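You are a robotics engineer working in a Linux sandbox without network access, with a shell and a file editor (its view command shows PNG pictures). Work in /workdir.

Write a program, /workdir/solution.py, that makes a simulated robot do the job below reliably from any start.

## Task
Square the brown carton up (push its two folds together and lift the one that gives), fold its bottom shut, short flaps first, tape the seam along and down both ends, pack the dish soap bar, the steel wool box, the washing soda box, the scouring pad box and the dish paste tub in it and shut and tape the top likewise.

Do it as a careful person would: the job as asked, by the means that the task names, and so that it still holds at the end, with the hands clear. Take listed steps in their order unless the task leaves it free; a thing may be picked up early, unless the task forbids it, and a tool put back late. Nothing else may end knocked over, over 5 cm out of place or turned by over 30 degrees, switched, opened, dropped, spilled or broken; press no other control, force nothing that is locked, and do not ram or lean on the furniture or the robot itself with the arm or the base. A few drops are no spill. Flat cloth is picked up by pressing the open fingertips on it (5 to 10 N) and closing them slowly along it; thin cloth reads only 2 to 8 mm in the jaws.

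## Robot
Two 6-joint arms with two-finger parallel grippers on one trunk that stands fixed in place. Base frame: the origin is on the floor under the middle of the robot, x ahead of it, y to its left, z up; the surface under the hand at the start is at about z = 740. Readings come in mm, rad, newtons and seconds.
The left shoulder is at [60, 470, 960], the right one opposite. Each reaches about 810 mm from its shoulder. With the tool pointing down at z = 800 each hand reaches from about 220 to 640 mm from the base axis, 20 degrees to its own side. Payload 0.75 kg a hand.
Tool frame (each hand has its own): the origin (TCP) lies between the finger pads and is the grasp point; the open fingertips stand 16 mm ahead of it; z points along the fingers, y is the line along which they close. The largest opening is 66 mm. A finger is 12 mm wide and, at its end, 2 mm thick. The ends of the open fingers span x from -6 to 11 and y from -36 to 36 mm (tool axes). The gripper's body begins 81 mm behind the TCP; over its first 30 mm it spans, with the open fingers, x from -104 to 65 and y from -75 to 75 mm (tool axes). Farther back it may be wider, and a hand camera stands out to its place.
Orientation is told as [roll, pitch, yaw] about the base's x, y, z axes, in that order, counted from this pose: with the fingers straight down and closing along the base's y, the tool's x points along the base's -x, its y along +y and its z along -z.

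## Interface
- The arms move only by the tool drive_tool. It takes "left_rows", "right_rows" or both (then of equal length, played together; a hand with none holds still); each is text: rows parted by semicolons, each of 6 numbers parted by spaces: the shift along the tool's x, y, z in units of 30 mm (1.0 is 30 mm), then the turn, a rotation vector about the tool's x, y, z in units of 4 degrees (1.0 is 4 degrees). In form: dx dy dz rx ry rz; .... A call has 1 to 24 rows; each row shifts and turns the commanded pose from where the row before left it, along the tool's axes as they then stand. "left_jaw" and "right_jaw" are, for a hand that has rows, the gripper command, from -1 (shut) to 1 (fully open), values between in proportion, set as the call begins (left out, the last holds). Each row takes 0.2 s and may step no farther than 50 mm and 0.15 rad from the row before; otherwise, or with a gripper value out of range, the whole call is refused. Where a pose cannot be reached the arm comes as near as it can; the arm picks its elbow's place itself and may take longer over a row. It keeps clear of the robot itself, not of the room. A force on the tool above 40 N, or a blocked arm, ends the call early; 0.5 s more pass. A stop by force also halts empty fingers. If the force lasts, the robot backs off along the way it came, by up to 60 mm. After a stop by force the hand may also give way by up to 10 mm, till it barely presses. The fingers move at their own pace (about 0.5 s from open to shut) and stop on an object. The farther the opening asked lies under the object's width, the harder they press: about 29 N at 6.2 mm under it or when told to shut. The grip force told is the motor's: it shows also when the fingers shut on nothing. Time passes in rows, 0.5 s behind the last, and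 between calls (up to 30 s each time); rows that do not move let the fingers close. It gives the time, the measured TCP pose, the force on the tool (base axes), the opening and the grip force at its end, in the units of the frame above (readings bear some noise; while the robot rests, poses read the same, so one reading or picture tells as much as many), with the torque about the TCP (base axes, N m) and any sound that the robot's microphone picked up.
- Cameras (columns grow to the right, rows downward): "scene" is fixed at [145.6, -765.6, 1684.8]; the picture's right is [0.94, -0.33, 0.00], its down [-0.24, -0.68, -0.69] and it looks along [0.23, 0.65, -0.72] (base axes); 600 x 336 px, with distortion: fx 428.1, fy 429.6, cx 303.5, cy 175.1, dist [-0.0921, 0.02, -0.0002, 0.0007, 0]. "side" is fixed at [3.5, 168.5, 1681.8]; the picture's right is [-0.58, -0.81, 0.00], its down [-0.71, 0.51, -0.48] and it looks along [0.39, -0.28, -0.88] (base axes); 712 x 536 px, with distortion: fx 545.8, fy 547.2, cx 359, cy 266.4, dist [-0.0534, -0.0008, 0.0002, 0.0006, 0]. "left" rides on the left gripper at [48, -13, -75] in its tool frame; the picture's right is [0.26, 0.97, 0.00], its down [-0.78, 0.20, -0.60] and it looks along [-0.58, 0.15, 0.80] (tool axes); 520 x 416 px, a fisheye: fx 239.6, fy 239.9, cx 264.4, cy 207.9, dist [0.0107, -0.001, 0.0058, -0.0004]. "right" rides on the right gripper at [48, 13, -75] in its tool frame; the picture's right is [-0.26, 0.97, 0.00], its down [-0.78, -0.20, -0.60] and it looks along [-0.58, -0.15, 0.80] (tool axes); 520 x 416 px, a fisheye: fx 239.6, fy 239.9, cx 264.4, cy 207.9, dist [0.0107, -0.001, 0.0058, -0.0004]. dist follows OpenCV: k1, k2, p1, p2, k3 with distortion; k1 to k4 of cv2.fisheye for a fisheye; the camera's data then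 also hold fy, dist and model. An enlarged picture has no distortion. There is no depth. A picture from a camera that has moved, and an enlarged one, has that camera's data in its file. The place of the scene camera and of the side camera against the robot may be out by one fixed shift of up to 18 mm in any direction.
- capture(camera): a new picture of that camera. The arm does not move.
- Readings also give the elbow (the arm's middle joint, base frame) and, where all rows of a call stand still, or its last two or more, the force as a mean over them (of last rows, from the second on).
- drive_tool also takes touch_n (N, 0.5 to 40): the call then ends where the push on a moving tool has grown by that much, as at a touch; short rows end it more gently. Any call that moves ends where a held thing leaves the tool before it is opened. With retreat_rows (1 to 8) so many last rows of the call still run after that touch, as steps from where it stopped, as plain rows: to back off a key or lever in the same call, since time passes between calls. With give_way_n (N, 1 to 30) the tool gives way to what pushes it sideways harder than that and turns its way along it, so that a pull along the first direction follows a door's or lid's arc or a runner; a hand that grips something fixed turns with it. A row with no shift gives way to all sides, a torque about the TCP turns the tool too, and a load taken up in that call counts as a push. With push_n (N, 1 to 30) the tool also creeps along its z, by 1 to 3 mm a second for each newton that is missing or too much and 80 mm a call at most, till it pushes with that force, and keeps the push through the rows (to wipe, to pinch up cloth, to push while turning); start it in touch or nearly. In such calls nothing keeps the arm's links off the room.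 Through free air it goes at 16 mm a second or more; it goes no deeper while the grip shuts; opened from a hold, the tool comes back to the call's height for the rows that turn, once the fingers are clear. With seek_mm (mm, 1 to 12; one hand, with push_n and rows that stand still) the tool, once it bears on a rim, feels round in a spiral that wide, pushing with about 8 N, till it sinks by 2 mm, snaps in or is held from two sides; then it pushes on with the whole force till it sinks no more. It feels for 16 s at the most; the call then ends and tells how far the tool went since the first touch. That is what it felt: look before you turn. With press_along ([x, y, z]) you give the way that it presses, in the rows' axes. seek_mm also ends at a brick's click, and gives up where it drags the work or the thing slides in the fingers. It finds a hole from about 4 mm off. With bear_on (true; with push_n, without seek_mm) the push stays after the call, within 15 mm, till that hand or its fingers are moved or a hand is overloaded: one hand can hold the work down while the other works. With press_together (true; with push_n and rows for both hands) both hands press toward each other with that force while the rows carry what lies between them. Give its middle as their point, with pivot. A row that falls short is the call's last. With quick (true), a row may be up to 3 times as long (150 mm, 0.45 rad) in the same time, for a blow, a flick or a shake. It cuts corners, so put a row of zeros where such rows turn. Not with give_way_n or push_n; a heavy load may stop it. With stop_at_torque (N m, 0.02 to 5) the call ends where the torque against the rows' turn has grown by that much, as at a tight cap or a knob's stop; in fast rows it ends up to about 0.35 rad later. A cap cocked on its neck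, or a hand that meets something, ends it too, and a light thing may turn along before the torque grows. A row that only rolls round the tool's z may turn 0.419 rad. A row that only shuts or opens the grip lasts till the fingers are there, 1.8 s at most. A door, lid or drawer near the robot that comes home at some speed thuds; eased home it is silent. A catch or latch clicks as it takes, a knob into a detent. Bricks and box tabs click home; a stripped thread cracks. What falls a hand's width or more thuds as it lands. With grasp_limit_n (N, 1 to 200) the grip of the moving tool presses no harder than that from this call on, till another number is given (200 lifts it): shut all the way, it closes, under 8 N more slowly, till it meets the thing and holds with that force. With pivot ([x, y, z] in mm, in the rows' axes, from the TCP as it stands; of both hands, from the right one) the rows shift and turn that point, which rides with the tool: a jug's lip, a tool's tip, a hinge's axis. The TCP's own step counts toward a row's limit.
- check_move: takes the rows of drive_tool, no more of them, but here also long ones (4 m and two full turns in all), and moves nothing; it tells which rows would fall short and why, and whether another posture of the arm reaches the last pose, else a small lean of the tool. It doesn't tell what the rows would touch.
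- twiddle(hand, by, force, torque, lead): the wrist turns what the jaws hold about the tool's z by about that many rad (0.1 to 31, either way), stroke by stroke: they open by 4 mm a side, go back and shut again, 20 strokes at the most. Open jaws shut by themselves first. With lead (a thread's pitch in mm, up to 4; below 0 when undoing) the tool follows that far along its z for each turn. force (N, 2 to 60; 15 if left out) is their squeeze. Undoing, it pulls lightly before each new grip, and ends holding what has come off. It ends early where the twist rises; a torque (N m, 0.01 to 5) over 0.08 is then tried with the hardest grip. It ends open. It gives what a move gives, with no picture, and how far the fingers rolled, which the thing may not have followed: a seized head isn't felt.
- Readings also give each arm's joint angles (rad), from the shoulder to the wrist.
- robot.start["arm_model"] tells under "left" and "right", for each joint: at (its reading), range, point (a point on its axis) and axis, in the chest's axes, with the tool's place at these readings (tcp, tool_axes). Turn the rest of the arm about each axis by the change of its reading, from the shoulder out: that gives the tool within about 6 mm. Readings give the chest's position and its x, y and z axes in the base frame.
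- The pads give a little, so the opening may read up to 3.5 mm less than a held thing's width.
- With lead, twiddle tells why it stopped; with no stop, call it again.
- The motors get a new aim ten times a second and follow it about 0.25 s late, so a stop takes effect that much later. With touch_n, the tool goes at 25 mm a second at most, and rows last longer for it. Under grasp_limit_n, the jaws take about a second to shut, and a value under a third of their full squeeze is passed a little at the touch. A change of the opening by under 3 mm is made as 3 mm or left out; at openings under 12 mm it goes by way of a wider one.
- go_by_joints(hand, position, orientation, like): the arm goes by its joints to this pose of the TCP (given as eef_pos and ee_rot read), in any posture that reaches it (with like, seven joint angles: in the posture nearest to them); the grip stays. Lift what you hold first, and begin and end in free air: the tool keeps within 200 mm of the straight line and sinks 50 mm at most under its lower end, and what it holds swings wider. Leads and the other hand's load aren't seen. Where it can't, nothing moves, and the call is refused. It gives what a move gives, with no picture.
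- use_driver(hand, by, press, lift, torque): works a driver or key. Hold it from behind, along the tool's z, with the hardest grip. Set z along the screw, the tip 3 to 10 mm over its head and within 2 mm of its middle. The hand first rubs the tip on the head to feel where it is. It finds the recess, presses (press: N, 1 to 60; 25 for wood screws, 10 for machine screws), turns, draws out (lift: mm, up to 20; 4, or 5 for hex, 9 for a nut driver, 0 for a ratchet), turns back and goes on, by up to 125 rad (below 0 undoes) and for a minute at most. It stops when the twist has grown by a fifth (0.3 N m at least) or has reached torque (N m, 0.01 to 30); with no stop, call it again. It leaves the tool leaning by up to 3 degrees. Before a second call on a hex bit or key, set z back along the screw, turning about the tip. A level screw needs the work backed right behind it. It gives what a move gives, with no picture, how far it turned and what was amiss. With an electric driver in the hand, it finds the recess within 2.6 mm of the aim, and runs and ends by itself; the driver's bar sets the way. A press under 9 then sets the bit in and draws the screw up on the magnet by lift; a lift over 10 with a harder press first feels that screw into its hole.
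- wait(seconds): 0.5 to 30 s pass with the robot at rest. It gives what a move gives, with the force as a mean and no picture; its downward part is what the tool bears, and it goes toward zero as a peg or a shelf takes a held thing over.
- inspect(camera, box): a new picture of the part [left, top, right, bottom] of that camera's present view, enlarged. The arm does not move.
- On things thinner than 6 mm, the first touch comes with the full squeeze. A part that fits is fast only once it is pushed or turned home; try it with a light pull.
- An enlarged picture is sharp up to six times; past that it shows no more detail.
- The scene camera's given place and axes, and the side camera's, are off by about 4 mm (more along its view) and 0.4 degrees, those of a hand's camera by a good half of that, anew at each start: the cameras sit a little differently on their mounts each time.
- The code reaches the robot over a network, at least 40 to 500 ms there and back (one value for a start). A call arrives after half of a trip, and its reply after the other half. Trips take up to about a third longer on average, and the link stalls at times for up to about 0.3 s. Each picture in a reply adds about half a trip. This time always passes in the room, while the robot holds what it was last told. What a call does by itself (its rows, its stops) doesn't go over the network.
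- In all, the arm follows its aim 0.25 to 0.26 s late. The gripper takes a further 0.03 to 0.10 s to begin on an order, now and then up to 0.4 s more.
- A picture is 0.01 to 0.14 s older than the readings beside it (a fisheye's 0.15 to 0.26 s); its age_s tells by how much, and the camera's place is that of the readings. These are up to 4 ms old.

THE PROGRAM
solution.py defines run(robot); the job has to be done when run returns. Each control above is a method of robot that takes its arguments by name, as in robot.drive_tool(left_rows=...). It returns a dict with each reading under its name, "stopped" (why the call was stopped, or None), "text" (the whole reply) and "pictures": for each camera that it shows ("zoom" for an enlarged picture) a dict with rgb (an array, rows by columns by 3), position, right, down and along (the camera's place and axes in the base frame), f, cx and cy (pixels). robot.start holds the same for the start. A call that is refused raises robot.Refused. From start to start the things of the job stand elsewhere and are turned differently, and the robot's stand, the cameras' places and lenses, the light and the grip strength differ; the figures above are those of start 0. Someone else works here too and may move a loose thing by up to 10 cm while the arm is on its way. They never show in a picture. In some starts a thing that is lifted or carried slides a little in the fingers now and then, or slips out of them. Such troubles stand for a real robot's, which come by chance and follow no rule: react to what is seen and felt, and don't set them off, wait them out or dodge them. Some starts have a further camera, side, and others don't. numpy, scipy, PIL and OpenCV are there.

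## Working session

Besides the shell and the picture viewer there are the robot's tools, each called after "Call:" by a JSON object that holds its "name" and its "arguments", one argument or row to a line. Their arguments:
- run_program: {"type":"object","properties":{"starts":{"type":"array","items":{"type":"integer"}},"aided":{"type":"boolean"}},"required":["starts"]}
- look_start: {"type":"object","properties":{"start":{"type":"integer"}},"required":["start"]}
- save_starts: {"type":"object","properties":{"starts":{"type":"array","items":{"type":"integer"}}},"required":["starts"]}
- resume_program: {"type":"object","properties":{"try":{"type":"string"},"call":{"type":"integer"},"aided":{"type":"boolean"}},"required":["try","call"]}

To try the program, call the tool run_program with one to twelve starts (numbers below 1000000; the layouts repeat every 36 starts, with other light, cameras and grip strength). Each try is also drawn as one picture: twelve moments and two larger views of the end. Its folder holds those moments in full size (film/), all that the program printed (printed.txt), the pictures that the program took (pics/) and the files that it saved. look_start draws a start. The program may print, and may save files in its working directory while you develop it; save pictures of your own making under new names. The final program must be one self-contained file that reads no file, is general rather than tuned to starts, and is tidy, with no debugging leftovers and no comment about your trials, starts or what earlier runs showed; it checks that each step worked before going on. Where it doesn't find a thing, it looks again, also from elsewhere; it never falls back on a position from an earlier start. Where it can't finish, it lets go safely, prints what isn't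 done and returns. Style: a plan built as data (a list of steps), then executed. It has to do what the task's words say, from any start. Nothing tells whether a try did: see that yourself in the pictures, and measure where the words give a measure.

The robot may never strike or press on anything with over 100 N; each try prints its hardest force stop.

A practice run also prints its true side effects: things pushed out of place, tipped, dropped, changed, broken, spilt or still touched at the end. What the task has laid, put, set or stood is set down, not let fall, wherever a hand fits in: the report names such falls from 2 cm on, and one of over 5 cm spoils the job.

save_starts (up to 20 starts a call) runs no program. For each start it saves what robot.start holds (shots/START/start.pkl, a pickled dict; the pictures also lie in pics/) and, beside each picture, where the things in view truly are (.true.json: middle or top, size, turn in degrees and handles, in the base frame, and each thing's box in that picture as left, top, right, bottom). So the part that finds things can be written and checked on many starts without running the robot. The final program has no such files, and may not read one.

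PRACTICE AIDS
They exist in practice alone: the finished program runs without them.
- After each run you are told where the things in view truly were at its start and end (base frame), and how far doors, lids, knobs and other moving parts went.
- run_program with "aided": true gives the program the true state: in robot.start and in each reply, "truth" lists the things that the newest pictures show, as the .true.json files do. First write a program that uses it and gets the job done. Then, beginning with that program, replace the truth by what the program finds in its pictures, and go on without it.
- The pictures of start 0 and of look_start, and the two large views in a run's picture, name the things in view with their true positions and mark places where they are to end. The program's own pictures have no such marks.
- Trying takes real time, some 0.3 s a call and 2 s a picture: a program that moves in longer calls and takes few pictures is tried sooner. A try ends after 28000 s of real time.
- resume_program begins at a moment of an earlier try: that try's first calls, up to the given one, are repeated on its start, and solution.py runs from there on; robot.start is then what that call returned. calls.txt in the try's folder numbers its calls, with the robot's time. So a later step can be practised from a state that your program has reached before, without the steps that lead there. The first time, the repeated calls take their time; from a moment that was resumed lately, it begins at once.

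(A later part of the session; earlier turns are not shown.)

View /workdir/runs/082_start4421/film.png

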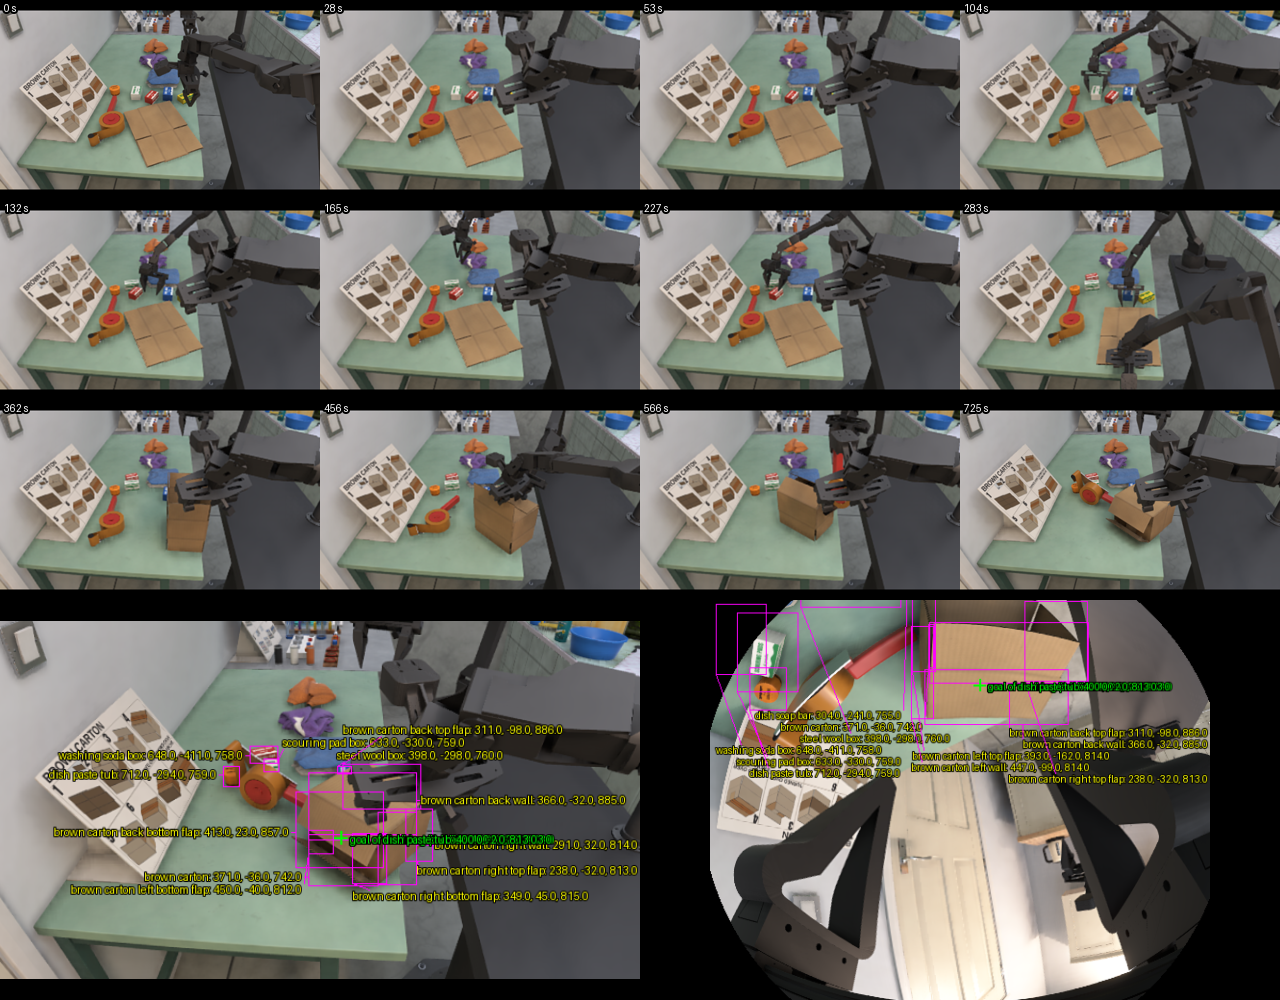

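```bash
cd /workdir; cat src/c_rig.py; cat src/z_plan.py; cat build.py
```

```text
def wrench(R, point, force):
    """Force and moment at the TCP when a point of the tool exerts the force."""
    return np.r_[force, np.cross(R @ point, force) / 1000]


def way(place, R, force=(0, 0, 0), point=TIP):
    """A waypoint that brings a point of the tool to the place, where it exerts the force."""
    return place - R @ point, R, wrench(R, point, force)


def shifted(waypoint, shift):
    return waypoint[0] + shift, waypoint[1], waypoint[2]


def looking(hand, target, azimuth, dip, distance, roll=0):
    """A waypoint at which the hand's camera sees the target past the open fingers."""
    toward = pointing(azimuth, dip)
    return way(target - distance * toward[:, 2], toward @ about_z(np.radians(roll)) @ about_y(np.radians(12)),
               point=vec(48, -13 * SIDES[hand], -75))


PARKED = {hand: looking(hand, vec(410, 30, 790), -70 * side, 46, 480) for hand, side in SIDES.items()}


class Rig:
    """Both arms, driven through waypoints in true coordinates."""

    def __init__(self, robot):
        self.robot, self.now = robot, robot.start
        self.arms = {hand: Arm(hand, robot.start) for hand in HANDS}
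        self.sounds = ""
        for hand in HANDS:
            self.take_over(hand)

    def call(self, name, **arguments):
        reply = getattr(self.robot, name)(**arguments)
        if "left_eef_pos" in reply:
            self.now = reply
        self.sounds += " ".join(line for line in reply["text"].split("\n") if "heard" in line)
        return reply

    def reading(self, hand):
        roll, pitch, yaw = self.now[hand + "_ee_rot"]
        R = about_z(yaw) @ about_y(pitch) @ rot_exp(X * roll) @ HAND_DOWN
        return vec(*self.now[hand + "_eef_pos"]), R

    def angles(self, hand):
        arm = self.arms[hand]
        return arm.inverse(*self.reading(hand), arm.signs * np.delete(self.now[hand + "_joint angles"], 2))

    def pose(self, hand):
        return self.arms[hand].true_pose(self.angles(hand))

    def tip(self, hand, point=TIP):
        p, R = self.pose(hand)
        return p + R @ point

    def force(self, hand):
        return vec(*self.now[hand + "_force"])

    def opening(self, hand):
        return self.now[hand + "_grip_width"]

    def aim(self, hand):
        arm = self.arms[hand]
        return (*arm.true_pose(arm.aim_q), arm.push)

    def aimed_tip(self, hand):
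        p, R, _ = self.aim(hand)
        return p + R @ TIP

    def lag(self, hand):
        """How far the fingertips stand from where they were sent."""
        return self.tip(hand) - self.aimed_tip(hand)

    def take_over(self, hand):
        """Go on from the measured pose, which is what the robot is holding."""
        arm = self.arms[hand]
        arm.told, arm.aim_q = self.reading(hand), self.angles(hand)
        arm.way, arm.push = np.zeros(6), NO_PUSH

    def leg(self, hand, start, q, goal):
        """The way between two waypoints, as a function of the share done: straight, or by the joints in a wide turn."""
        arm = self.arms[hand]
        spin = rot_log(start[1].T @ goal[1])
        change = arm.true_angles(*goal[:2]) - q

        def at(share):
            p, R = start[0] + (goal[0] - start[0]) * share, start[1] @ rot_exp(spin * share)
            if np.linalg.norm(spin) > 0.7 and 0 < share < 1:
                swung, R = arm.true_pose(q + change * share)
                p = at_height(swung, max(swung[2], p[2]))
            return p, R, start[2] + (goal[2] - start[2]) * share
        return at

    def move(self, left=(), right=(), step=30, spin=7, hold=0, jaws=None, **options):
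        """Run the hands through their waypoints together. A stop on the way is a trouble."""
        routes = {hand: route for hand, route in zip(HANDS, (left, right)) if len(route)}
        rows = {hand: [(self.aim(hand), self.arms[hand].aim_q, self.arms[hand].way)] for hand in routes}
        for index in range(max(map(len, routes.values()))):
            count, legs = 1, {}
            for hand, route in routes.items():
                goal, (start, q, _) = route[min(index, len(route) - 1)], rows[hand][-1]
                legs[hand] = self.leg(hand, start, q, goal)
                marks = [legs[hand](share) for share in np.linspace(0, 1, 7)]
                for a, b in zip(marks, marks[1:]):
                    needs = (np.linalg.norm(b[0] - a[0]) / step, np.degrees(np.linalg.norm(rot_log(a[1].T @ b[1]))) / spin,
                             np.linalg.norm(b[2][:3] - a[2][:3]) / 4)
                    count = max(count, int(np.ceil(6 * max(needs) - 1e-6)))
            for hand in routes:
                for k in range(1, count + 1):
                    waypoint, (_, before, trend) = legs[hand](k / count), rows[hand][-1]
                    q = self.arms[hand].true_angles(*waypoint[:2], before)
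                    rows[hand].append((waypoint, q, np.clip(trend + (q - before) / 0.005, -1, 1)))
        self.play({hand: found[1:] + found[-1:] * hold for hand, found in rows.items()}, jaws or {}, options)

    def play(self, rows, jaws, options):
        total = len(next(iter(rows.values())))
        for part in np.array_split(np.arange(total), -(-total // 24)):
            arguments = dict(options)
            for hand in rows:
                arm, words = self.arms[hand], []
                for index in part:
                    (_, _, arm.push), arm.aim_q, arm.way = rows[hand][index]
                    (p, R), (goal_p, goal_R) = arm.told, arm.command(arm.aim_q, arm.way, arm.push)
                    shift, spin = capped(R.T @ (goal_p - p), 49), capped(rot_log(R.T @ goal_R), 0.148)
                    words.append(" ".join(f"{x:.5f}" for x in np.r_[shift / 30, np.degrees(spin) / 4]))
                    arm.told = p + R @ shift, R @ rot_exp(spin)
                arguments[hand + "_rows"] = ";".join(words)
                if hand in jaws:
                    arguments[hand + "_jaw"] = float(np.clip(jaws[hand] / 33 - 1, -1, 1))
            reply = self.call("drive_tool", **arguments)
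            if reply["stopped"] or "out of reach" in reply["text"]:
                self.regain(rows, reply)
                return require(not reply["stopped"], f"a move was stopped: {reply['stopped']}")

    def regain(self, hands, reply):
        """After a call that ended early, make the robot hold a pose that is known."""
        if "now the measured one" in reply["text"]:
            holding = {hand: [self.aim(hand)] for hand in HANDS if hand not in hands and self.arms[hand].push.any()}
            for hand in HANDS:
                self.take_over(hand)
            if holding:
                self.move(**holding, step=10)
            return
        for hand in hands:
            self.take_over(hand)
            with suppress(self.robot.Refused):
                self.call("go_by_joints", hand=hand, position=list(self.now[hand + "_eef_pos"]),
                          orientation=list(self.now[hand + "_ee_rot"]), like=list(self.now[hand + "_joint angles"]))

    def go(self, hand, *route, jaw=None, **options):
        self.move(**{hand: route}, jaws=None if jaw is None else {hand: jaw}, **options)

    def park(self, *hands):
        """Open the hands and bring them to where they are out of the way and see the work."""
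        away = [hand for hand in hands or HANDS if np.linalg.norm(self.aim(hand)[0] - PARKED[hand][0]) > 1]
        if away:
            self.move(**{hand: [PARKED[hand]] for hand in away}, jaws=dict.fromkeys(away, 66), step=40, spin=8, hold=2)

    def both(self, *stages, **options):
        """Run both hands through stages, each a function from a hand's side (1 left, -1 right) to its waypoint."""
        self.move(**{hand: [stage(side) for stage in stages] for hand, side in SIDES.items()}, **options)

    def shift(self, hand, by, **options):
        self.go(hand, shifted(self.aim(hand), by), **options)

    def grip(self, hand, width, **options):
        self.go(hand, self.aim(hand), jaw=width, hold=2, **options)

    def settle(self, *hands, within=1.5):
        """Work off what friction and sag have left of the way, in free air."""
        for _ in range(3):
            rows = {}
            for hand in hands:
                arm = self.arms[hand]
                if np.linalg.norm(self.pose(hand)[0] - self.aim(hand)[0]) > within:
                    error = arm.aim_q - self.angles(hand)
                    large = abs(error) > 0.0015
                    arm.trim = np.clip(arm.trim + error * large * np.where(error * arm.way > 0, 1, 0.5), -0.04, 0.04)
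                    rows[hand] = [(self.aim(hand), arm.aim_q, np.where(large, np.sign(error), arm.way))] * 2
            if not rows:
                return
            self.play(rows, {}, {})

    def reach_down(self, hand, waypoint, slack=9):
        """Go the last way down. Tells whether the hand got there without landing on something."""
        self.go(hand, waypoint, step=9)
        arrived = self.lag(hand)[2] < slack
        self.note("reached", self.lag(hand))
        if arrived:
            self.settle(hand)
        return arrived

    def note(self, *facts):
        pass

    def wait(self, seconds):
        self.call("wait", seconds=seconds)


# ---------------------------------------------------------------- the plan

TRIES = 3


class Step:
    """A step of the plan. If it fails, work is taken up again so many steps back; without a needed one the job ends."""

    def __init__(self, label, action, *arguments, back=0, needed=True):
        self.label, self.action, self.arguments, self.back, self.needed = label, action, arguments, back, needed


def taping(face):
    return [
        Step(f"lay the tape gun ready for the {face}", make_gun_ready),
        Step(f"fold the long {face} flaps", fold_long_flaps),
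        Step(f"take the tape gun for the {face}", take_gun, back=2),
        Step(f"tape the {face}", tape_seam, back=3),
        Step(f"lay the tape gun down after the {face}", lay_gun_down),
        Step(f"see the {face} taped without gaps", check_tape, back=5, needed=False),
    ]


PLAN = [
    Step("find the carton and the tape gun", survey),
    Step("draw the tape gun nearer", draw_gun_nearer),
    Step("clear the work area", clear_work_area),
    Step("square the carton up", square_up),
    Step("stand it bottom up", stand_bottom_up, back=1),
    Step("fold the short bottom flaps", fold_short_flaps),
    *taping("bottom"),
    Step("turn the carton over", turn_over),
    Step("place it for packing", place_for_packing),
    Step("pack the dish soap bar at the left end", pack, SOAP, 50, 42, 783, 60, back=1),
    Step("pack the scouring pad box at the right end", pack, PADS, -50, 42, 786, 60, back=2),
    Step("pack the washing soda box between them", pack, SODA, 0, 48, 780, 59, back=3),
    Step("pack the steel wool box on the scouring pads", pack, WOOL, -54, 44, 825, 65, back=4),
    Step("pack the dish paste tub on the washing soda", pack, TUB, -2, 29, 807, 72, back=5),
    Step("place the carton for closing", place_for_closing),
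    Step("fold the short top flaps", fold_short_flaps_on_goods, back=1),
    *taping("top"),
    Step("put the tape gun back", put_gun_back),
]


def let_go(job):
    """Put down what is carried, draw the hands back from the work and park them."""
    rig = job.rig
    for hand in HANDS:
        for _ in range(TRIES):
            with suppress(Trouble, rig.robot.Refused):
                if hand == "right" and job.put_down:
                    job.put_down()
        with suppress(Trouble, rig.robot.Refused):
            p, R = rig.pose(hand)
            clear = (job.hinge or TABLE + 40) + 120
            if p[2] < clear:
                if rig.opening(hand) > EMPTY:
                    rig.go(hand, (p, R, NO_PUSH), jaw=rig.opening(hand) + 24, hold=2)
                else:
                    p = p + 15 * Z
                    rig.go(hand, (p, R, NO_PUSH), step=8)
                rig.go(hand, (p - 40 * R[:, 2] + 10 * Z, R, NO_PUSH), (at_height(p - 70 * R[:, 2], clear), R, NO_PUSH), step=15)
        with suppress(Trouble, rig.robot.Refused):
            rig.park(hand)
    job.held = job.put_down = None


def carry_out(job, plan):
    """Work through the plan, looking again and going back after a setback. Gives the steps that are not done."""
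    index, setbacks, undone, shaken = 0, [], [], False
    while index < len(plan):
        step = plan[index]
        try:
            if shaken:
                job.see_box_again()
            if shaken and job.gun_lifted:
                retrieve_gun(job)
            step.action(job, *step.arguments)
            index, shaken = index + 1, False
        except Exception as trouble:
            print(f"Could not {step.label}: {trouble}")
            let_go(job)
            setbacks.append(step)
            shaken = True
            if setbacks.count(step) < TRIES:
                index -= step.back
            elif step.needed:
                break
            else:
                undone.append(step)
                index += 1
    return undone + plan[index:]


def run(robot):
    undone = carry_out(Job(robot), PLAN)
    print("Not done: " + "; ".join(step.label for step in undone) if undone else "The carton is packed and taped.")
import sys,glob,argparse
ap=argparse.ArgumentParser(); ap.add_argument('mode',nargs='?',default='dev'); ap.add_argument('-r'); ap.add_argument('-u',type=int,default=99); ap.add_argument('-f',type=int); ap.add_argument('-t',action='store_true'); ap.add_argument('-q',action='store_true'); ap.add_argument('-x'); ap.add_argument('-n',type=int,default=0); ap.add_argument('-c',default='side')
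a=ap.parse_args()
s=''.join(open(f).read() for f in sorted(glob.glob('/workdir/src/*.py')))
if a.mode=='dev':
    r=None
    if a.r: t,c=a.r.split(':'); r=glob.glob(f'/workdir/runs/{t}*/state_{c}.pkl')[0]
    s+=f'\nRESUME={r!r}; UNTIL={a.u}; FIRST={a.f}; TRUTH={a.t}; NOTES={not a.q}; NOTEFROM={a.n}; EXTRA={a.x!r}; DEVCAM={a.c!r}\n'+open('/workdir/devtail.py').read()
else:
    import re
    s=re.sub(r'\n *(self|job)\.note\(.*\)(?=\n)','',s); s=re.sub(r'\n    def note\(self.*\n        pass\n','',s)
open('/workdir/solution.py','w').write(s); compile(s,'solution.py','exec'); print(len(s.split('\n')),'lines')
```

```bash
cd /workdir; cat devtail.py; cat src/o_pack.py
```

```text
# ================================================================ DEV TAIL
import pickle, json, glob, traceback
np.set_printoptions(precision=1, suppress=True, linewidth=200)
import sys
import builtins
def print(*a, loud=False, **k):
    with open('log.txt', 'a') as f: builtins.print(*a, file=f, **k)
    if loud: builtins.print(*a, **k)
CAL20 = {'left': np.radians([-.9, .5, -.5, 2.2, -.3, -3.4]), 'right': np.radians([.3, .1, 0, -.5, -.3, .2])}
_call = Rig.call
def call(s, name, **k):
    try:
        r = _call(s, name, **k)
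    except s.robot.Refused as e:
        print('  REFUSED', name, e); raise
    s.n = getattr(s, 'n', 0) + 1
    if r.get('truth'): s.truth = r['truth']; TRUTHS.append((s.n, r['truth']))
    ex = [l for l in r['text'].split('\n') if not l.startswith(('t:', 'left_', 'right_', 'chest', 'left joints', 'right joints', 'truth', 'stops so far')) and 'of its own' not in l and l != 'taken' and l.strip()]
    if ex: print(f'  [{s.n}]', ' | '.join(ex)[:400])
    return r
Rig.call = call
_play = Rig.play
def play(s, rows, jaws, options):
    for h, rs in rows.items():
        a = s.arms[h]; Q = np.array([a.aim_q] + [r[1] for r in rs]); far = max(a.stretch(*r[0][:2]) for r in rs); room = min(a.room(q) for q in Q[1:]); m = abs(Q[1:, 4]).min(); dq = abs(np.diff(Q, axis=0)).max()
        near = min(np.hypot(*(r[0][0] - a.hand * r[0][1][:, 2] - a.shoulder)[:2]) for r in rs)
        if near < 200 or far > 585 or room < 0.03 or m < 0.15 or dq > 0.45: print(f'  IKWARN #{getattr(s,"n",0)+1} {h} near {near:.0f} far {far:.0f} room {room:.2f} q4 {m:.2f} dq {dq:.2f}', np.round(min(Q[1:], key=a.room), 2).tolist())
    return _play(s, rows, jaws, options)
Rig.play = play
def _proj(c, P):
    Q = (np.asarray(P, float) - c['position']) @ np.c_[c['right'], c['down'], c['along']]; x, y = Q[..., 0] / Q[..., 2], Q[..., 1] / Q[..., 2]; k = 1 + c['dist'][0] * (x * x + y * y)
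    return np.stack([c['f'] * x * k + c['cx'], c['f'] * y * k + c['cy']], -1)
def zoomat(rig, cam, P, size, name=None):
    cam = cam if cam in rig.cams else 'scene'
    c = rig.cams[cam]; uv = _proj(c, np.array([P]))[0]; d = (np.array(P) - c['position']) @ c['along']; H, W = c['rgb'].shape[:2]
    w = min(W, max(size * c['f'] / d, W / 6)); h = w * H / W; x = np.clip(uv[0] - w / 2, 0, W - w); y = np.clip(uv[1] - h / 2, 0, H - h)
    r = rig.call('inspect', camera=cam, box=[int(v) for v in (x, y, x + w, y + h)]); cv2.imwrite(f'{rig.n:03d}_{name or cam}.png', r['pictures']['zoom']['rgb'][:, :, ::-1])
    return {t['name'].replace('brown carton ', ''): t for t in r.get('truth') or []}
def angles_of(T):
    nm = lambda n: ''.join({'left': 'L', 'right': 'R', 'front': 'F', 'back': 'K', 'top': 't', 'bottom': 'b', 'wall': 'w', 'flap': ''}.get(w, '?') for w in n.split())
    return ' '.join(f"{nm(n)}={t['now']:.0f}" for n, t in sorted(T.items(), key=lambda x: x[0].split()[-2:][0] * ('flap' in x[0]) + x[0]) if 'now' in t and (abs(t['now']) > 2.5) and not ('wall' in n and (n != 'left wall' or 86 < t['now'] < 92)))
def true_box(T):
    c = lambda n: np.array(T[n]['centre']) if n in T else None
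    F, K, L, R = c('brown carton'), c('back wall'), c('left wall'), c('right wall')
    if L is not None and R is not None: mid = (L + R) / 2
    elif F is not None and K is not None: mid = (F + K) / 2
    else: return None
    yaw = T['brown carton']['yaw'] if 'brown carton' in T else bearing(L - R)
    return mid, (yaw - 45) % 180 + 45
def goods_of(T, b):
    out = []
    for g in GOODS:
        if g.name in T and b:
            t = T[g.name]; l = Spot(b[0], b[1]).local(np.array(t['centre']))
            if abs(l[0]) < 130 and abs(l[1]) < 100: out.append(f"{g.name.split()[1]}{np.int32(l.round())} y{wrap(t['yaw'] - b[1] - 90, 180):.0f} t{t.get('tilt')}")
    return out
def note(job, tag, size=560, at=None, cam=None):
    rig = job.rig
    if not job.box or not NOTES or getattr(job, 'step', 99) < NOTEFROM: return
    T = zoomat(rig, cam or DEVCAM, job.box.at(0, 0, 850) if at is None else at, size, 'n_' + tag.replace(' ', '_')); b = true_box(T); tl = T.get('brown carton', {}).get('tilt')
    print(f'#{rig.n} {tag}:', *[f"{h[0]}{rig.tip(h)} d{rig.pose(h)[0]-rig.aim(h)[0]} F{rig.force(h).round()} w{rig.opening(h):.0f}" for h in HANDS if np.linalg.norm(rig.aim(h)[0] - PARKED[h][0]) > 1], angles_of(T), *([f'box{b[0]} {b[1]:.0f}' + (f' tilt{tl}' if tl not in (90, None) else '')] if b else []), *(goods_of(T, b) if 13 < getattr(job, 'step', 0) < 23 else []))
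    if job.held and tag.startswith('roll '):
        lane = job.lane(); L = lambda v: np.array([v @ lane.along, v @ lane.across, v[2]]); p, R = rig.pose('right'); o, A = job.held; u = R @ A[:, 0]
        print(f'      rigid{lane.local(p+R@(o+A@ROLLER))-job.hinge*Z} lean {np.degrees(np.arctan2(-u@lane.along,-u[2])):.0f} F{L(rig.force("right"))} M{L(np.array(rig.now["right_moment"]))*100} w{rig.opening("right")*10:.0f}')
    return T
Job.note = note
Rig.note = lambda s, *f: print('   rig', s.n, *f)
def eyenote(s, tag, views, *facts):
    print(f'   eyes #{s.rig.n} {tag}:', *[np.round(f, 2).tolist() for f in facts])
    if SAVE:
        for v in views:
            if not hasattr(v, 'saved'): v.saved = len(VIEWS); VIEWS.append(dict(hand=v.arm.name, angles=v.angles, pic=v.lens, table=v.table, errors=v.arm.errors))
        FINDS.append((tag, s.rig.n, [v.saved for v in views], facts)); pickle.dump(dict(views=VIEWS, finds=FINDS, truth=TRUTHS, start=s.rig.begin), open('seen.pkl', 'wb'))
Eyes.note = eyenote
VIEWS, FINDS, TRUTHS, SAVE = [], [], [], True
def dump(job, index):
    rig = job.rig
    pickle.dump(dict(index=index, job={k: v for k, v in job.__dict__.items() if k not in ('rig', 'eyes', 'put_down')}, rig={k: v for k, v in rig.__dict__.items() if k not in ('robot',)},
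                     eyes={k: v for k, v in job.eyes.__dict__.items() if k != 'rig'}), open(f'state_{rig.n}.pkl', 'wb'))
class _U(pickle.Unpickler):
    def find_class(s, m, n): return globals()[n] if n in globals() and isinstance(globals()[n], type) and not m.startswith('numpy') else super().find_class(m, n)
import types
_m = types.ModuleType('devsol'); sys.modules['devsol'] = _m
for _n, _c in list(globals().items()):
    if isinstance(_c, type) and _c.__module__ == Rig.__module__ and _c is not Rig: _c.__module__ = 'devsol'; setattr(_m, _n, _c)
def run(robot):
    first = 0
    if RESUME:
        st = _U(open(RESUME, 'rb')).load(); first = st['index']
        job = Job.__new__(Job); job.rig = Rig.__new__(Rig); job.eyes = Eyes.__new__(Eyes)
        job.__dict__.update(st['job']); job.rig.__dict__.update(st['rig']); job.eyes.__dict__.update(st['eyes']); job.rig.robot = robot; job.put_down = None; job.packed = [g for g in GOODS if g.name in [k.name for k in job.packed]]; job.eyes.rig = job.rig
        job.goods = {next(g for g in GOODS if g.name == k.name): v for k, v in job.goods.items()}
        job.__dict__.setdefault('taped', st["index"] in (10, 11, 12, 25, 26, 27))
        if 'left_eef_pos' in robot.start: job.rig.now = robot.start
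    else:
        job = Job(robot); job.rig.n = 0; job.rig.cams = dict(robot.start['pictures']); job.rig.begin = {k: v for k, v in robot.start.items() if k != 'pictures'}
    if FIRST is not None: first = FIRST
    if EXTRA: return exec(open(EXTRA).read(), dict(globals(), job=job, rig=job.rig))
    def wrapped(index, step):
        def action(job, *arguments):
            job.step = index
            try:
                step.action(job, *arguments)
            except Trouble as e:
                print('TROUBLE in', index, step.label, ':', e, f'call {job.rig.n} t={job.rig.now["t"]:.0f}'); job.note('trouble'); raise
            except Exception:
                print('TROUBLE', traceback.format_exc(), loud=True); raise
            dump(job, index + 1); print(f'== {index} {step.label} done at call {job.rig.n} t={job.rig.now["t"]:.0f}')
        return Step(step.label, action, *step.arguments, back=min(step.back, index - first), needed=step.needed)
    undone = carry_out(job, [wrapped(i, step) for i, step in enumerate(PLAN) if first <= i <= UNTIL])
    print('undone:', [step.label for step in undone][:3], loud=True)


# ---------------------------------------------------------------- the goods
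# The hand fits into the carton only near its middle, leaning back, with its fingers closing along the seam.

CARRY_HEIGHT = 990
SQUEEZE = 18                                           # N; the full grip would crush a thin box


def grip_point(good):
    """How far beyond the middle of a good, and how far below its top, the fingers take it."""
    return (0, 13) if good.is_round else (good.size[0] / 2 - 14, 9)


def taking(good, spot, azimuth, lift=0):
    ahead, down = grip_point(good)
    return way(at_height(spot.centre, TABLE + good.size[2] - down + lift) + ahead * heading(azimuth), pointing(azimuth, good.dip))


def in_box(box, s, t, z, dip, lean=0):
    return way(box.at(s, -t, z), turn(box.across, -lean) @ pointing(box.yaw - 90, dip))


def outward(job, spot):
    return spot.centre - at_height(job.rig.arms["right"].shoulder, 0)


def above(job, good, spot, azimuth):
    """A waypoint over a good's place, clear of all that lies on the table."""
    back = np.interp(np.linalg.norm(outward(job, spot)), [400, 600], [0, 45])
    return shifted(taking(good, spot, azimuth, 110), -back * unit(outward(job, spot)))


def look_for(job, wanted):
    return job.eyes.goods(wanted, job.bulk(job.goods.keys() - wanted), (job.hinge or 770) + 115)


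def find_goods(job):
    """Look the goods' side of the table over. Those that are not seen keep their last known places."""
    job.goods |= look_for(job, [good for good in GOODS if good not in job.packed])


def holds(job, good):
    return abs(job.rig.opening("right") - good.size[1] + 1.5) < 5


def can_take(job, good, spot, azimuth, stretch):
    return all(job.rig.arms["right"].reaches(taking(good, spot, azimuth, lift), stretch + lift / 2) for lift in range(0, 90, 15))


def approach(job, good, spot):
    """The way that the fingers are to point, nearly along the good, and how much nearer it first has to come."""
    out = outward(job, spot)
    along = bearing(out) + (0 if good.is_round else wrap(spot.yaw - bearing(out) - 10, 180) + 10)
    return next(((along + turned, short) for short in range(0, 160, 5) for turned in (0, 6, -6, 12, -12, 18, -18)
                 if can_take(job, good, Spot(spot.centre - short * unit(out), 0), along + turned, 570)), (along, 0))


def look_for_fallen(job, good):
    return job.eyes.fallen_good(good, job.bulk(job.goods.keys() - {good}), (job.hinge or 770) + 115)


def topple(job, face, spot):
    """Tip a good that rests on a narrow face over with a fingertip, toward where the table is bare."""
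    _, width, height = face.size

    def room(side):
        return job.eyes.bare[covered(solids(face.shape(), Spot(spot.centre + (width + 25) * side, spot.yaw)), MAP)].sum()

    toward = max((spot.across, -spot.across), key=room)
    drag(job.rig, "right", spot.at(0, 0, TABLE + height + 2) + 5 * toward, 55 * toward, 4)
    job.note("toppled", at=spot.at(0, 0, 800), size=400)


def locate(job, good):
    """Where the good lies on a broad face: near its last place, elsewhere, or after being tipped back from a fall."""
    if good not in job.unsettled:
        spot = good in job.goods and job.eyes.good(good, job.goods[good], job.bulk(job.goods.keys() - {good}))
        if not spot:
            job.goods.pop(good, None)
            find_goods(job)
        if spot or good in job.goods:
            return spot or job.goods[good]
    for _ in range(4):
        seen = look_for_fallen(job, good)
        require(seen, f"the {good.name} was not found")
        face, spot = seen
        if face.size[2] == good.size[2]:
            return spot
        topple(job, face, spot)
    raise Trouble(f"the {good.name} does not lie flat")


def take(job, good, spot, azimuth, depth, sure):
    """Reach for the good and lift it, unless a last look shows that it is gone. Tells whether it came along."""
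    rig = job.rig
    rig.go("right", above(job, good, spot, azimuth), jaw=66)
    rig.go("right", taking(good, spot, azimuth, 25), step=15)
    rig.settle("right")
    if (sure or job.eyes.still_shows(good, spot)) and rig.reach_down("right", taking(good, spot, azimuth, -depth)):
        job.unsettled.add(good)
        rig.grip("right", 0, grasp_limit_n=SQUEEZE)
        job.note("taken", at=spot.at(0, 0, 800))
    if holds(job, good):
        job.put_down = lambda: holds(job, good) and set_down(job, good, spot, azimuth, depth)
    else:
        rig.grip("right", 66)
    rig.go("right", taking(good, spot, azimuth, 45), above(job, good, spot, azimuth), step=15)
    return holds(job, good)


def pick(job, good):
    """Take one of the goods off the table, drawing it nearer first if need be. Gives how much deeper than usual it is held."""
    missed = []
    for _ in range(7):
        spot = job.goods[good] = locate(job, good)
        out = outward(job, spot)
        azimuth, short = approach(job, good, spot)
        if short:
            slide = -(short + 15) * unit(out)
            drag(job.rig, "right", at_height(spot.centre, TABLE + good.size[2] + 2), slide, 4)
            job.goods[good] = Spot(spot.centre + slide, spot.yaw)
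            continue
        before = sum(spot.near(other, 6, 181) for other in missed)
        depth = np.interp(before, [0, 3], [0, 9]) + np.interp(np.linalg.norm(out), [350, 550], [5, 0])
        if take(job, good, spot, azimuth, depth, sure=before > 0):
            return depth
        missed.append(spot)
    raise Trouble(f"the {good.name} does not stay in the fingers")


def set_down(job, good, spot, azimuth, depth):
    rig = job.rig
    rig.go("right", above(job, good, spot, azimuth), taking(good, spot, azimuth, 45), step=20, spin=6)
    rig.settle("right")
    rig.go("right", taking(good, spot, azimuth, 10), taking(good, spot, azimuth, -depth - 2), step=9, hold=1)
    job.note("set down", at=spot.at(0, 0, 800))
    require(holds(job, good), f"the {good.name} has slipped from the fingers")
    rig.grip("right", 66)
    job.goods[good], job.put_down = Spot(spot.centre, azimuth), None
    job.unsettled.discard(good)
    rig.go("right", taking(good, spot, azimuth, 45), above(job, good, spot, azimuth), step=20)


def work_area(job):
    """The room that the carton, the hands at its folds and the handle of the gun will need on the table."""
    ready = ready_place(job)
    guns = (job.gun, Spot(job.gun.centre, ready.yaw), job.gun.toward(ready, 0.5), ready)
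    return (solids([drum(TABLE * Z, 145, 1)], job.station(0))
            + solids([block(TABLE * Z, vec(360, 250, 1)), block(TABLE * Z, vec(410, 100, 1))], job.flat_place())
            + [gun.place(block(vec(-130, HANDLE_SIDE, TABLE), vec(170, 84, 1))) for gun in guns])


def free_place(job, good, area):
    """The nearest place outside the area where the table is bare and the fingers have room round the good, if any."""
    others = [solid for other, spot in job.goods.items() if other is not good for solid in solids(other.shape(), spot)]
    room, outside = (3 * cv2.distanceTransform(np.pad(free, 1).astype(np.uint8), cv2.DIST_L2, 5)[1:-1, 1:-1]
                     for free in (job.eyes.bare & ~covered(others, MAP), ~covered(area, MAP)))
    room = np.minimum(room, outside + 10)
    for needed in (46, 40):
        for place in sorted(MAP[::2, ::2][room[::2, ::2] > needed], key=lambda p: np.linalg.norm(p - job.goods[good].centre)):
            out = outward(job, Spot(place, 0))
            for turned in (0, -20, 20, -40, 40) if np.linalg.norm(out) > 320 else ():
                spot = Spot(place, bearing(out) + turned)
                ends = np.round((spot.place(np.outer([-16, 16], X)) - MAP[0, 0])[:, :2] / 3).astype(int)
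                if (good.is_round or room[tuple(ends.T)].min() > needed) and can_take(job, good, spot, spot.yaw, 558):
                    return spot


def clear_work_area(job):
    """Set aside the goods that lie where the work is to be done."""
    find_goods(job)
    area = work_area(job)
    for good in sorted(job.goods, key=lambda good: -job.goods[good].centre[0]):
        points = between(corners_of(solids(good.shape(), job.goods[good])), *edge_points(good.shape(), 12))
        spot = covered(area, points).any() and free_place(job, good, area)
        if spot:
            depth = pick(job, good)
            set_down(job, good, spot, spot.yaw, depth)
    job.rig.park()


def place_for_packing(job):
    """Turn the carton so that the right hand reaches into it over a long wall."""
    bring_box(job, job.station(180, 310))


def pack(job, good, s, t, z, dip):
    """Set one of the goods down in the carton, the fingertips at s along the seam, t beyond it and the height z."""
    rig = job.rig
    if good in job.packed:
        return
    pick(job, good)
    job.see_box(job.box, job.flaps, hands=["left"])
    require(job.box.near(job.station(180, 310), 35, 15), "the carton has been moved")
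    box, lean, entry = job.box, 0.42 * s, max(68, dip + 2)
    outside = in_box(box, s / 4, -130, CARRY_HEIGHT, dip)
    descent = [in_box(box, s / 4, t - 30, CARRY_HEIGHT, dip), in_box(box, 0.7 * s, t - 22, 925, dip + 2, lean),
               in_box(box, 0.8 * s, t - 6, 885, entry - 2, lean), in_box(box, 0.85 * s, t - 3, 850, entry, lean),
               in_box(box, 0.95 * s, t, z + 15, dip + 1, lean)]

    def lower_in():
        rig.go("right", *descent[:2], step=20, spin=5)
        require(rig.reach_down("right", descent[2], slack=18) and holds(job, good), f"the {good.name} does not go into the carton")
        rig.go("right", *descent[3:], in_box(box, s, t, z, dip, lean), step=8, spin=3, hold=1)
        for aside in (-8, 8, 0):
            if rig.lag("right")[2] > 11:
                rig.go("right", in_box(box, s + aside, t, z - 4, dip, lean), step=4, hold=1)

    def withdraw():
        rig.go("right", *[stage for stage in descent[::-1] if stage[0][2] > rig.pose("right")[0][2]], outside, step=18)

    rig.go("right", outside, step=22, spin=6)
    require(holds(job, good), f"the {good.name} has slipped from the fingers")
    set_back, job.put_down = job.put_down, lambda: (withdraw(), set_back())
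    try:
        lower_in()
    except Trouble:
        if holds(job, good):
            raise
    job.note("down")
    arrived, job.put_down = holds(job, good), None
    job.packed.append(good)
    del job.goods[good]
    rig.grip("right", min(66, good.size[1] + 14))
    job.note("let go")
    withdraw()
    if not arrived and look_for_fallen(job, good):
        job.packed.remove(good)
        raise Trouble(f"the {good.name} has fallen beside the carton")


def place_for_closing(job):
    job.see_box(job.box, job.flaps)
    bring_box(job, job.station(90, 375))
```

```bash
cd /workdir; python3 build.py -u 9 -n 8
```

```text
2307 lines
```

Call:
{"name": "run_program", "arguments": {
  "starts": [4342,4421]
}}

```text
start 4342: the program ran to its end; ended at 558 s after 270 calls; force stops 0; side effects: ct gun is still touched; picture: runs/083_start4342/film.png
truly, at the start (base frame, mm): dish soap bar middle [331.0, -239.0, 755.0], turned -134.0 degrees; brown carton inside top [426.0, 101.0, 813.0], turned -100.0 degrees; steel wool box middle [426.0, -202.0, 760.0], turned -106.0 degrees; washing soda box middle [507.0, -212.0, 758.0], turned -96.0 degrees; scouring pad box middle [587.0, -255.0, 759.0], turned -91.0 degrees; dish paste tub middle [686.0, -267.0, 759.0], turned 128.0 degrees; brown carton front bottom flap middle [385.0, 109.0, 742.0], turned to 0.0 degrees (shut 90.0, open 0.0); brown carton left bottom flap middle [394.0, 138.0, 748.0], turned to 0.0 degrees (shut 90.0, open 0.0); brown carton back bottom flap middle [360.0, -29.0, 751.0], turned to 0.0 degrees (shut 90.0, open 0.0); brown carton left wall middle [475.0, 123.0, 748.0], turned to 2.0 degrees (shut 90.0, open 0.0); brown carton right bottom flap middle [359.0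, -59.0, 744.0], turned to -0.0 degrees (shut 90.0, open 0.0); brown carton back wall middle [445.0, -44.0, 751.0], turned to 178.0 degrees (shut 90.0, open 0.0); brown carton right wall middle [440.0, -74.0, 744.0], turned to 2.0 degrees (shut 90.0, open 0.0); brown carton left top flap middle [556.0, 109.0, 748.0], turned to 0.0 degrees (shut 90.0, open 0.0); brown carton front top flap middle [555.0, 78.0, 742.0], turned to 0.0 degrees (shut 90.0, open 0.0); brown carton back top flap middle [530.0, -60.0, 751.0], turned to 0.0 degrees (shut 90.0, open 0.0)
truly, at the end (base frame, mm): brown carton middle [293.0, -35.0, 861.0], turned -43.0 degrees; dish soap bar middle [331.0, -239.0, 755.0], turned -134.0 degrees; brown carton inside top [341.0, 18.0, 906.0], turned -43.0 degrees; steel wool box middle [640.0, -403.0, 760.0], turned -173.0 degrees; washing soda box middle [416.0, -289.0, 758.0], turned 170.0 degrees; scouring pad box middle [626.0, -332.0, 759.0], turned -166.0 degrees; dish paste tub middle [686.0, -267.0, 759.0], turned 128.0 degrees; red tape gun middle [504.0, -126.0, 1038.0], turned 133.0 degrees; brown carton left bottom flap middle [294.0, 60.0, 908.0], turned to 90.2 degrees (shut 90.0, open 0.0); brown carton right bottom flap middle [394.0, -28.0, 908.0], turned to 90.3 degrees (shut 90.0, open 0.0); brown carton back bottom flap middle [371.0, 40.0, 912.0], turned to 90.3 degrees (shut 90.0, open 0.0); brown carton right wall middle [419.0, -53.0, 861.0], turned to 87.2 degrees (shut 90.0, open 0.0); brown carton left wall middle [269.0, 85.0, 861.0], turned to 87.2 degrees (shut 90.0, open 0.0); brown carton back wall middle [395.0, 67.0, 861.0], turned to 92.8 degrees (shut 90.0, open 0.0); brown carton front bottom flap middle [317.0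, -8.0, 912.0], turned to 90.3 degrees (shut 90.0, open 0.0); brown carton left top flap middle [269.0, 85.0, 779.0], turned to 0.0 degrees (shut 90.0, open 0.0)
truly, parts that move: brown carton front bottom flap turns from 90 (shut) to 0 (open) degrees: 0 at the start, -1.3 to 90.4 on the way, 90.3 at the end; brown carton left bottom flap turns from 90 (shut) to 0 (open) degrees: 0 at the start, 0 to 147.3 on the way, 90.2 at the end; brown carton back bottom flap turns from 90 (shut) to 0 (open) degrees: 0 at the start, -8.3 to 90.4 on the way, 90.3 at the end; brown carton left wall turns from 90 (shut) to 0 (open) degrees: 2 at the start, 2 to 135 on the way, 87.2 at the end; brown carton right bottom flap turns from 90 (shut) to 0 (open) degrees: -0 at the start, -0 to 147 on the way, 90.3 at the end; brown carton back wall turns from 90 (shut) to 0 (open) degrees: 178 at the start, 45 to 178 on the way, 92.8 at the end; brown carton right wall turns from 90 (shut) to 0 (open) degrees: 2 at the start, 2 to 135 on the way, 87.2 at the end; brown carton left top flap turns from 90 (shut) to 0 (open) degrees: 0 at the start, 0 to 0 on the way, 0 at the end
undone: []

start 4421: the program ran to its end; ended at 487 s after 240 calls; force stops 0; side effects: ct gun is still touched; picture: runs/083_start4421/film.png
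truly, at the start (base frame, mm): brown carton middle [418.0, 60.0, 742.0], turned -63.0 degrees; dish soap bar middle [330.0, -236.0, 755.0], turned -141.0 degrees; brown carton inside top [378.0, 40.0, 813.0], turned -63.0 degrees; steel wool box middle [425.0, -255.0, 760.0], turned -92.0 degrees; washing soda box middle [509.0, -222.0, 758.0], turned -113.0 degrees; scouring pad box middle [593.0, -255.0, 759.0], turned -88.0 degrees; dish paste tub middle [716.0, -270.0, 759.0], turned 28.0 degrees; brown carton left bottom flap middle [331.0, 50.0, 748.0], turned to 0.0 degrees (shut 90.0, open 0.0); brown carton left wall middle [404.0, 86.0, 748.0], turned to 2.0 degrees (shut 90.0, open 0.0); brown carton front bottom flap middle [341.0, 21.0, 742.0], turned to 0.0 degrees (shut 90.0, open 0.0); brown carton left top flap middle [478.0, 123.0, 748.0], turned to 0.0 degrees (shut 90.0, open 0.0); brown carton front top flap middle [495.0, 98.0, 742.0], turned to 0.0 degrees (shut 90.0, open 0.0); brown carton back bottom flap middle [403.0, -104.0, 751.0], turned to 0.0 degrees (shut 90.0, open 0.0); brown carton back wall middle [480.0, -66.0, 751.0], turned to 178.0 degrees (shut 90.0, open 0.0); brown carton right bottom flap middle [420.0, -129.0, 744.0], turned to -0.0 degrees (shut 90.0, open 0.0); brown carton right wall middle [494.0, -93.0, 744.0], turned to 2.0 degrees (shut 90.0, open 0.0)
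truly, at the end (base frame, mm): brown carton middle [297.0, -34.0, 861.0], turned -43.0 degrees; dish soap bar middle [330.0, -236.0, 755.0], turned -141.0 degrees; brown carton inside top [346.0, 19.0, 906.0], turned -43.0 degrees; steel wool box middle [425.0, -255.0, 760.0], turned -92.0 degrees; washing soda box middle [642.0, -404.0, 758.0], turned -172.0 degrees; scouring pad box middle [629.0, -328.0, 759.0], turned -166.0 degrees; dish paste tub middle [716.0, -270.0, 759.0], turned 28.0 degrees; red tape gun middle [517.0, -136.0, 1029.0], turned 119.0 degrees; brown carton left bottom flap middle [299.0, 60.0, 908.0], turned to 90.0 degrees (shut 90.0, open 0.0); brown carton right bottom flap middle [398.0, -27.0, 908.0], turned to 90.0 degrees (shut 90.0, open 0.0); brown carton back bottom flap middle [375.0, 41.0, 912.0], turned to 90.0 degrees (shut 90.0, open 0.0); brown carton right wall middle [423.0, -53.0, 861.0], turned to 87.4 degrees (shut 90.0, open 0.0); brown carton left wall middle [274.0, 86.0, 861.0], turned to 87.4 degrees (shut 90.0, open 0.0); brown carton back wall middle [399.0, 67.0, 861.0], turned to 92.6 degrees (shut 90.0, open 0.0); brown carton front bottom flap middle [321.0, -8.0, 912.0], turned to 90.3 degrees (shut 90.0, open 0.0); brown carton left top flap middle [274.0, 86.0, 779.0], turned to -0.0 degrees (shut 90.0, open 0.0)
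truly, parts that move: brown carton left bottom flap turns from 90 (shut) to 0 (open) degrees: 0 at the start, 0 to 147.2 on the way, 90 at the end; brown carton left wall turns from 90 (shut) to 0 (open) degrees: 2 at the start, 2 to 135 on the way, 87.4 at the end; brown carton front bottom flap turns from 90 (shut) to 0 (open) degrees: 0 at the start, 0 to 90.5 on the way, 90.3 at the end; brown carton left top flap turns from 90 (shut) to 0 (open) degrees: 0 at the start, 0 to 0 on the way, -0 at the end; brown carton front top flap turns from 90 (shut) to 0 (open) degrees: 0 at the start, 0 to 9.6 on the way, 9.6 at the end; brown carton back bottom flap turns from 90 (shut) to 0 (open) degrees: 0 at the start, -6.5 to 90.4 on the way, 90 at the end; brown carton back wall turns from 90 (shut) to 0 (open) degrees: 178 at the start, 45 to 178 on the way, 92.6 at the end; brown carton right bottom flap turns from 90 (shut) to 0 (open) degrees: -0 at the start, -0 to 147.3 on the way, 90 at the end
undone: []
```

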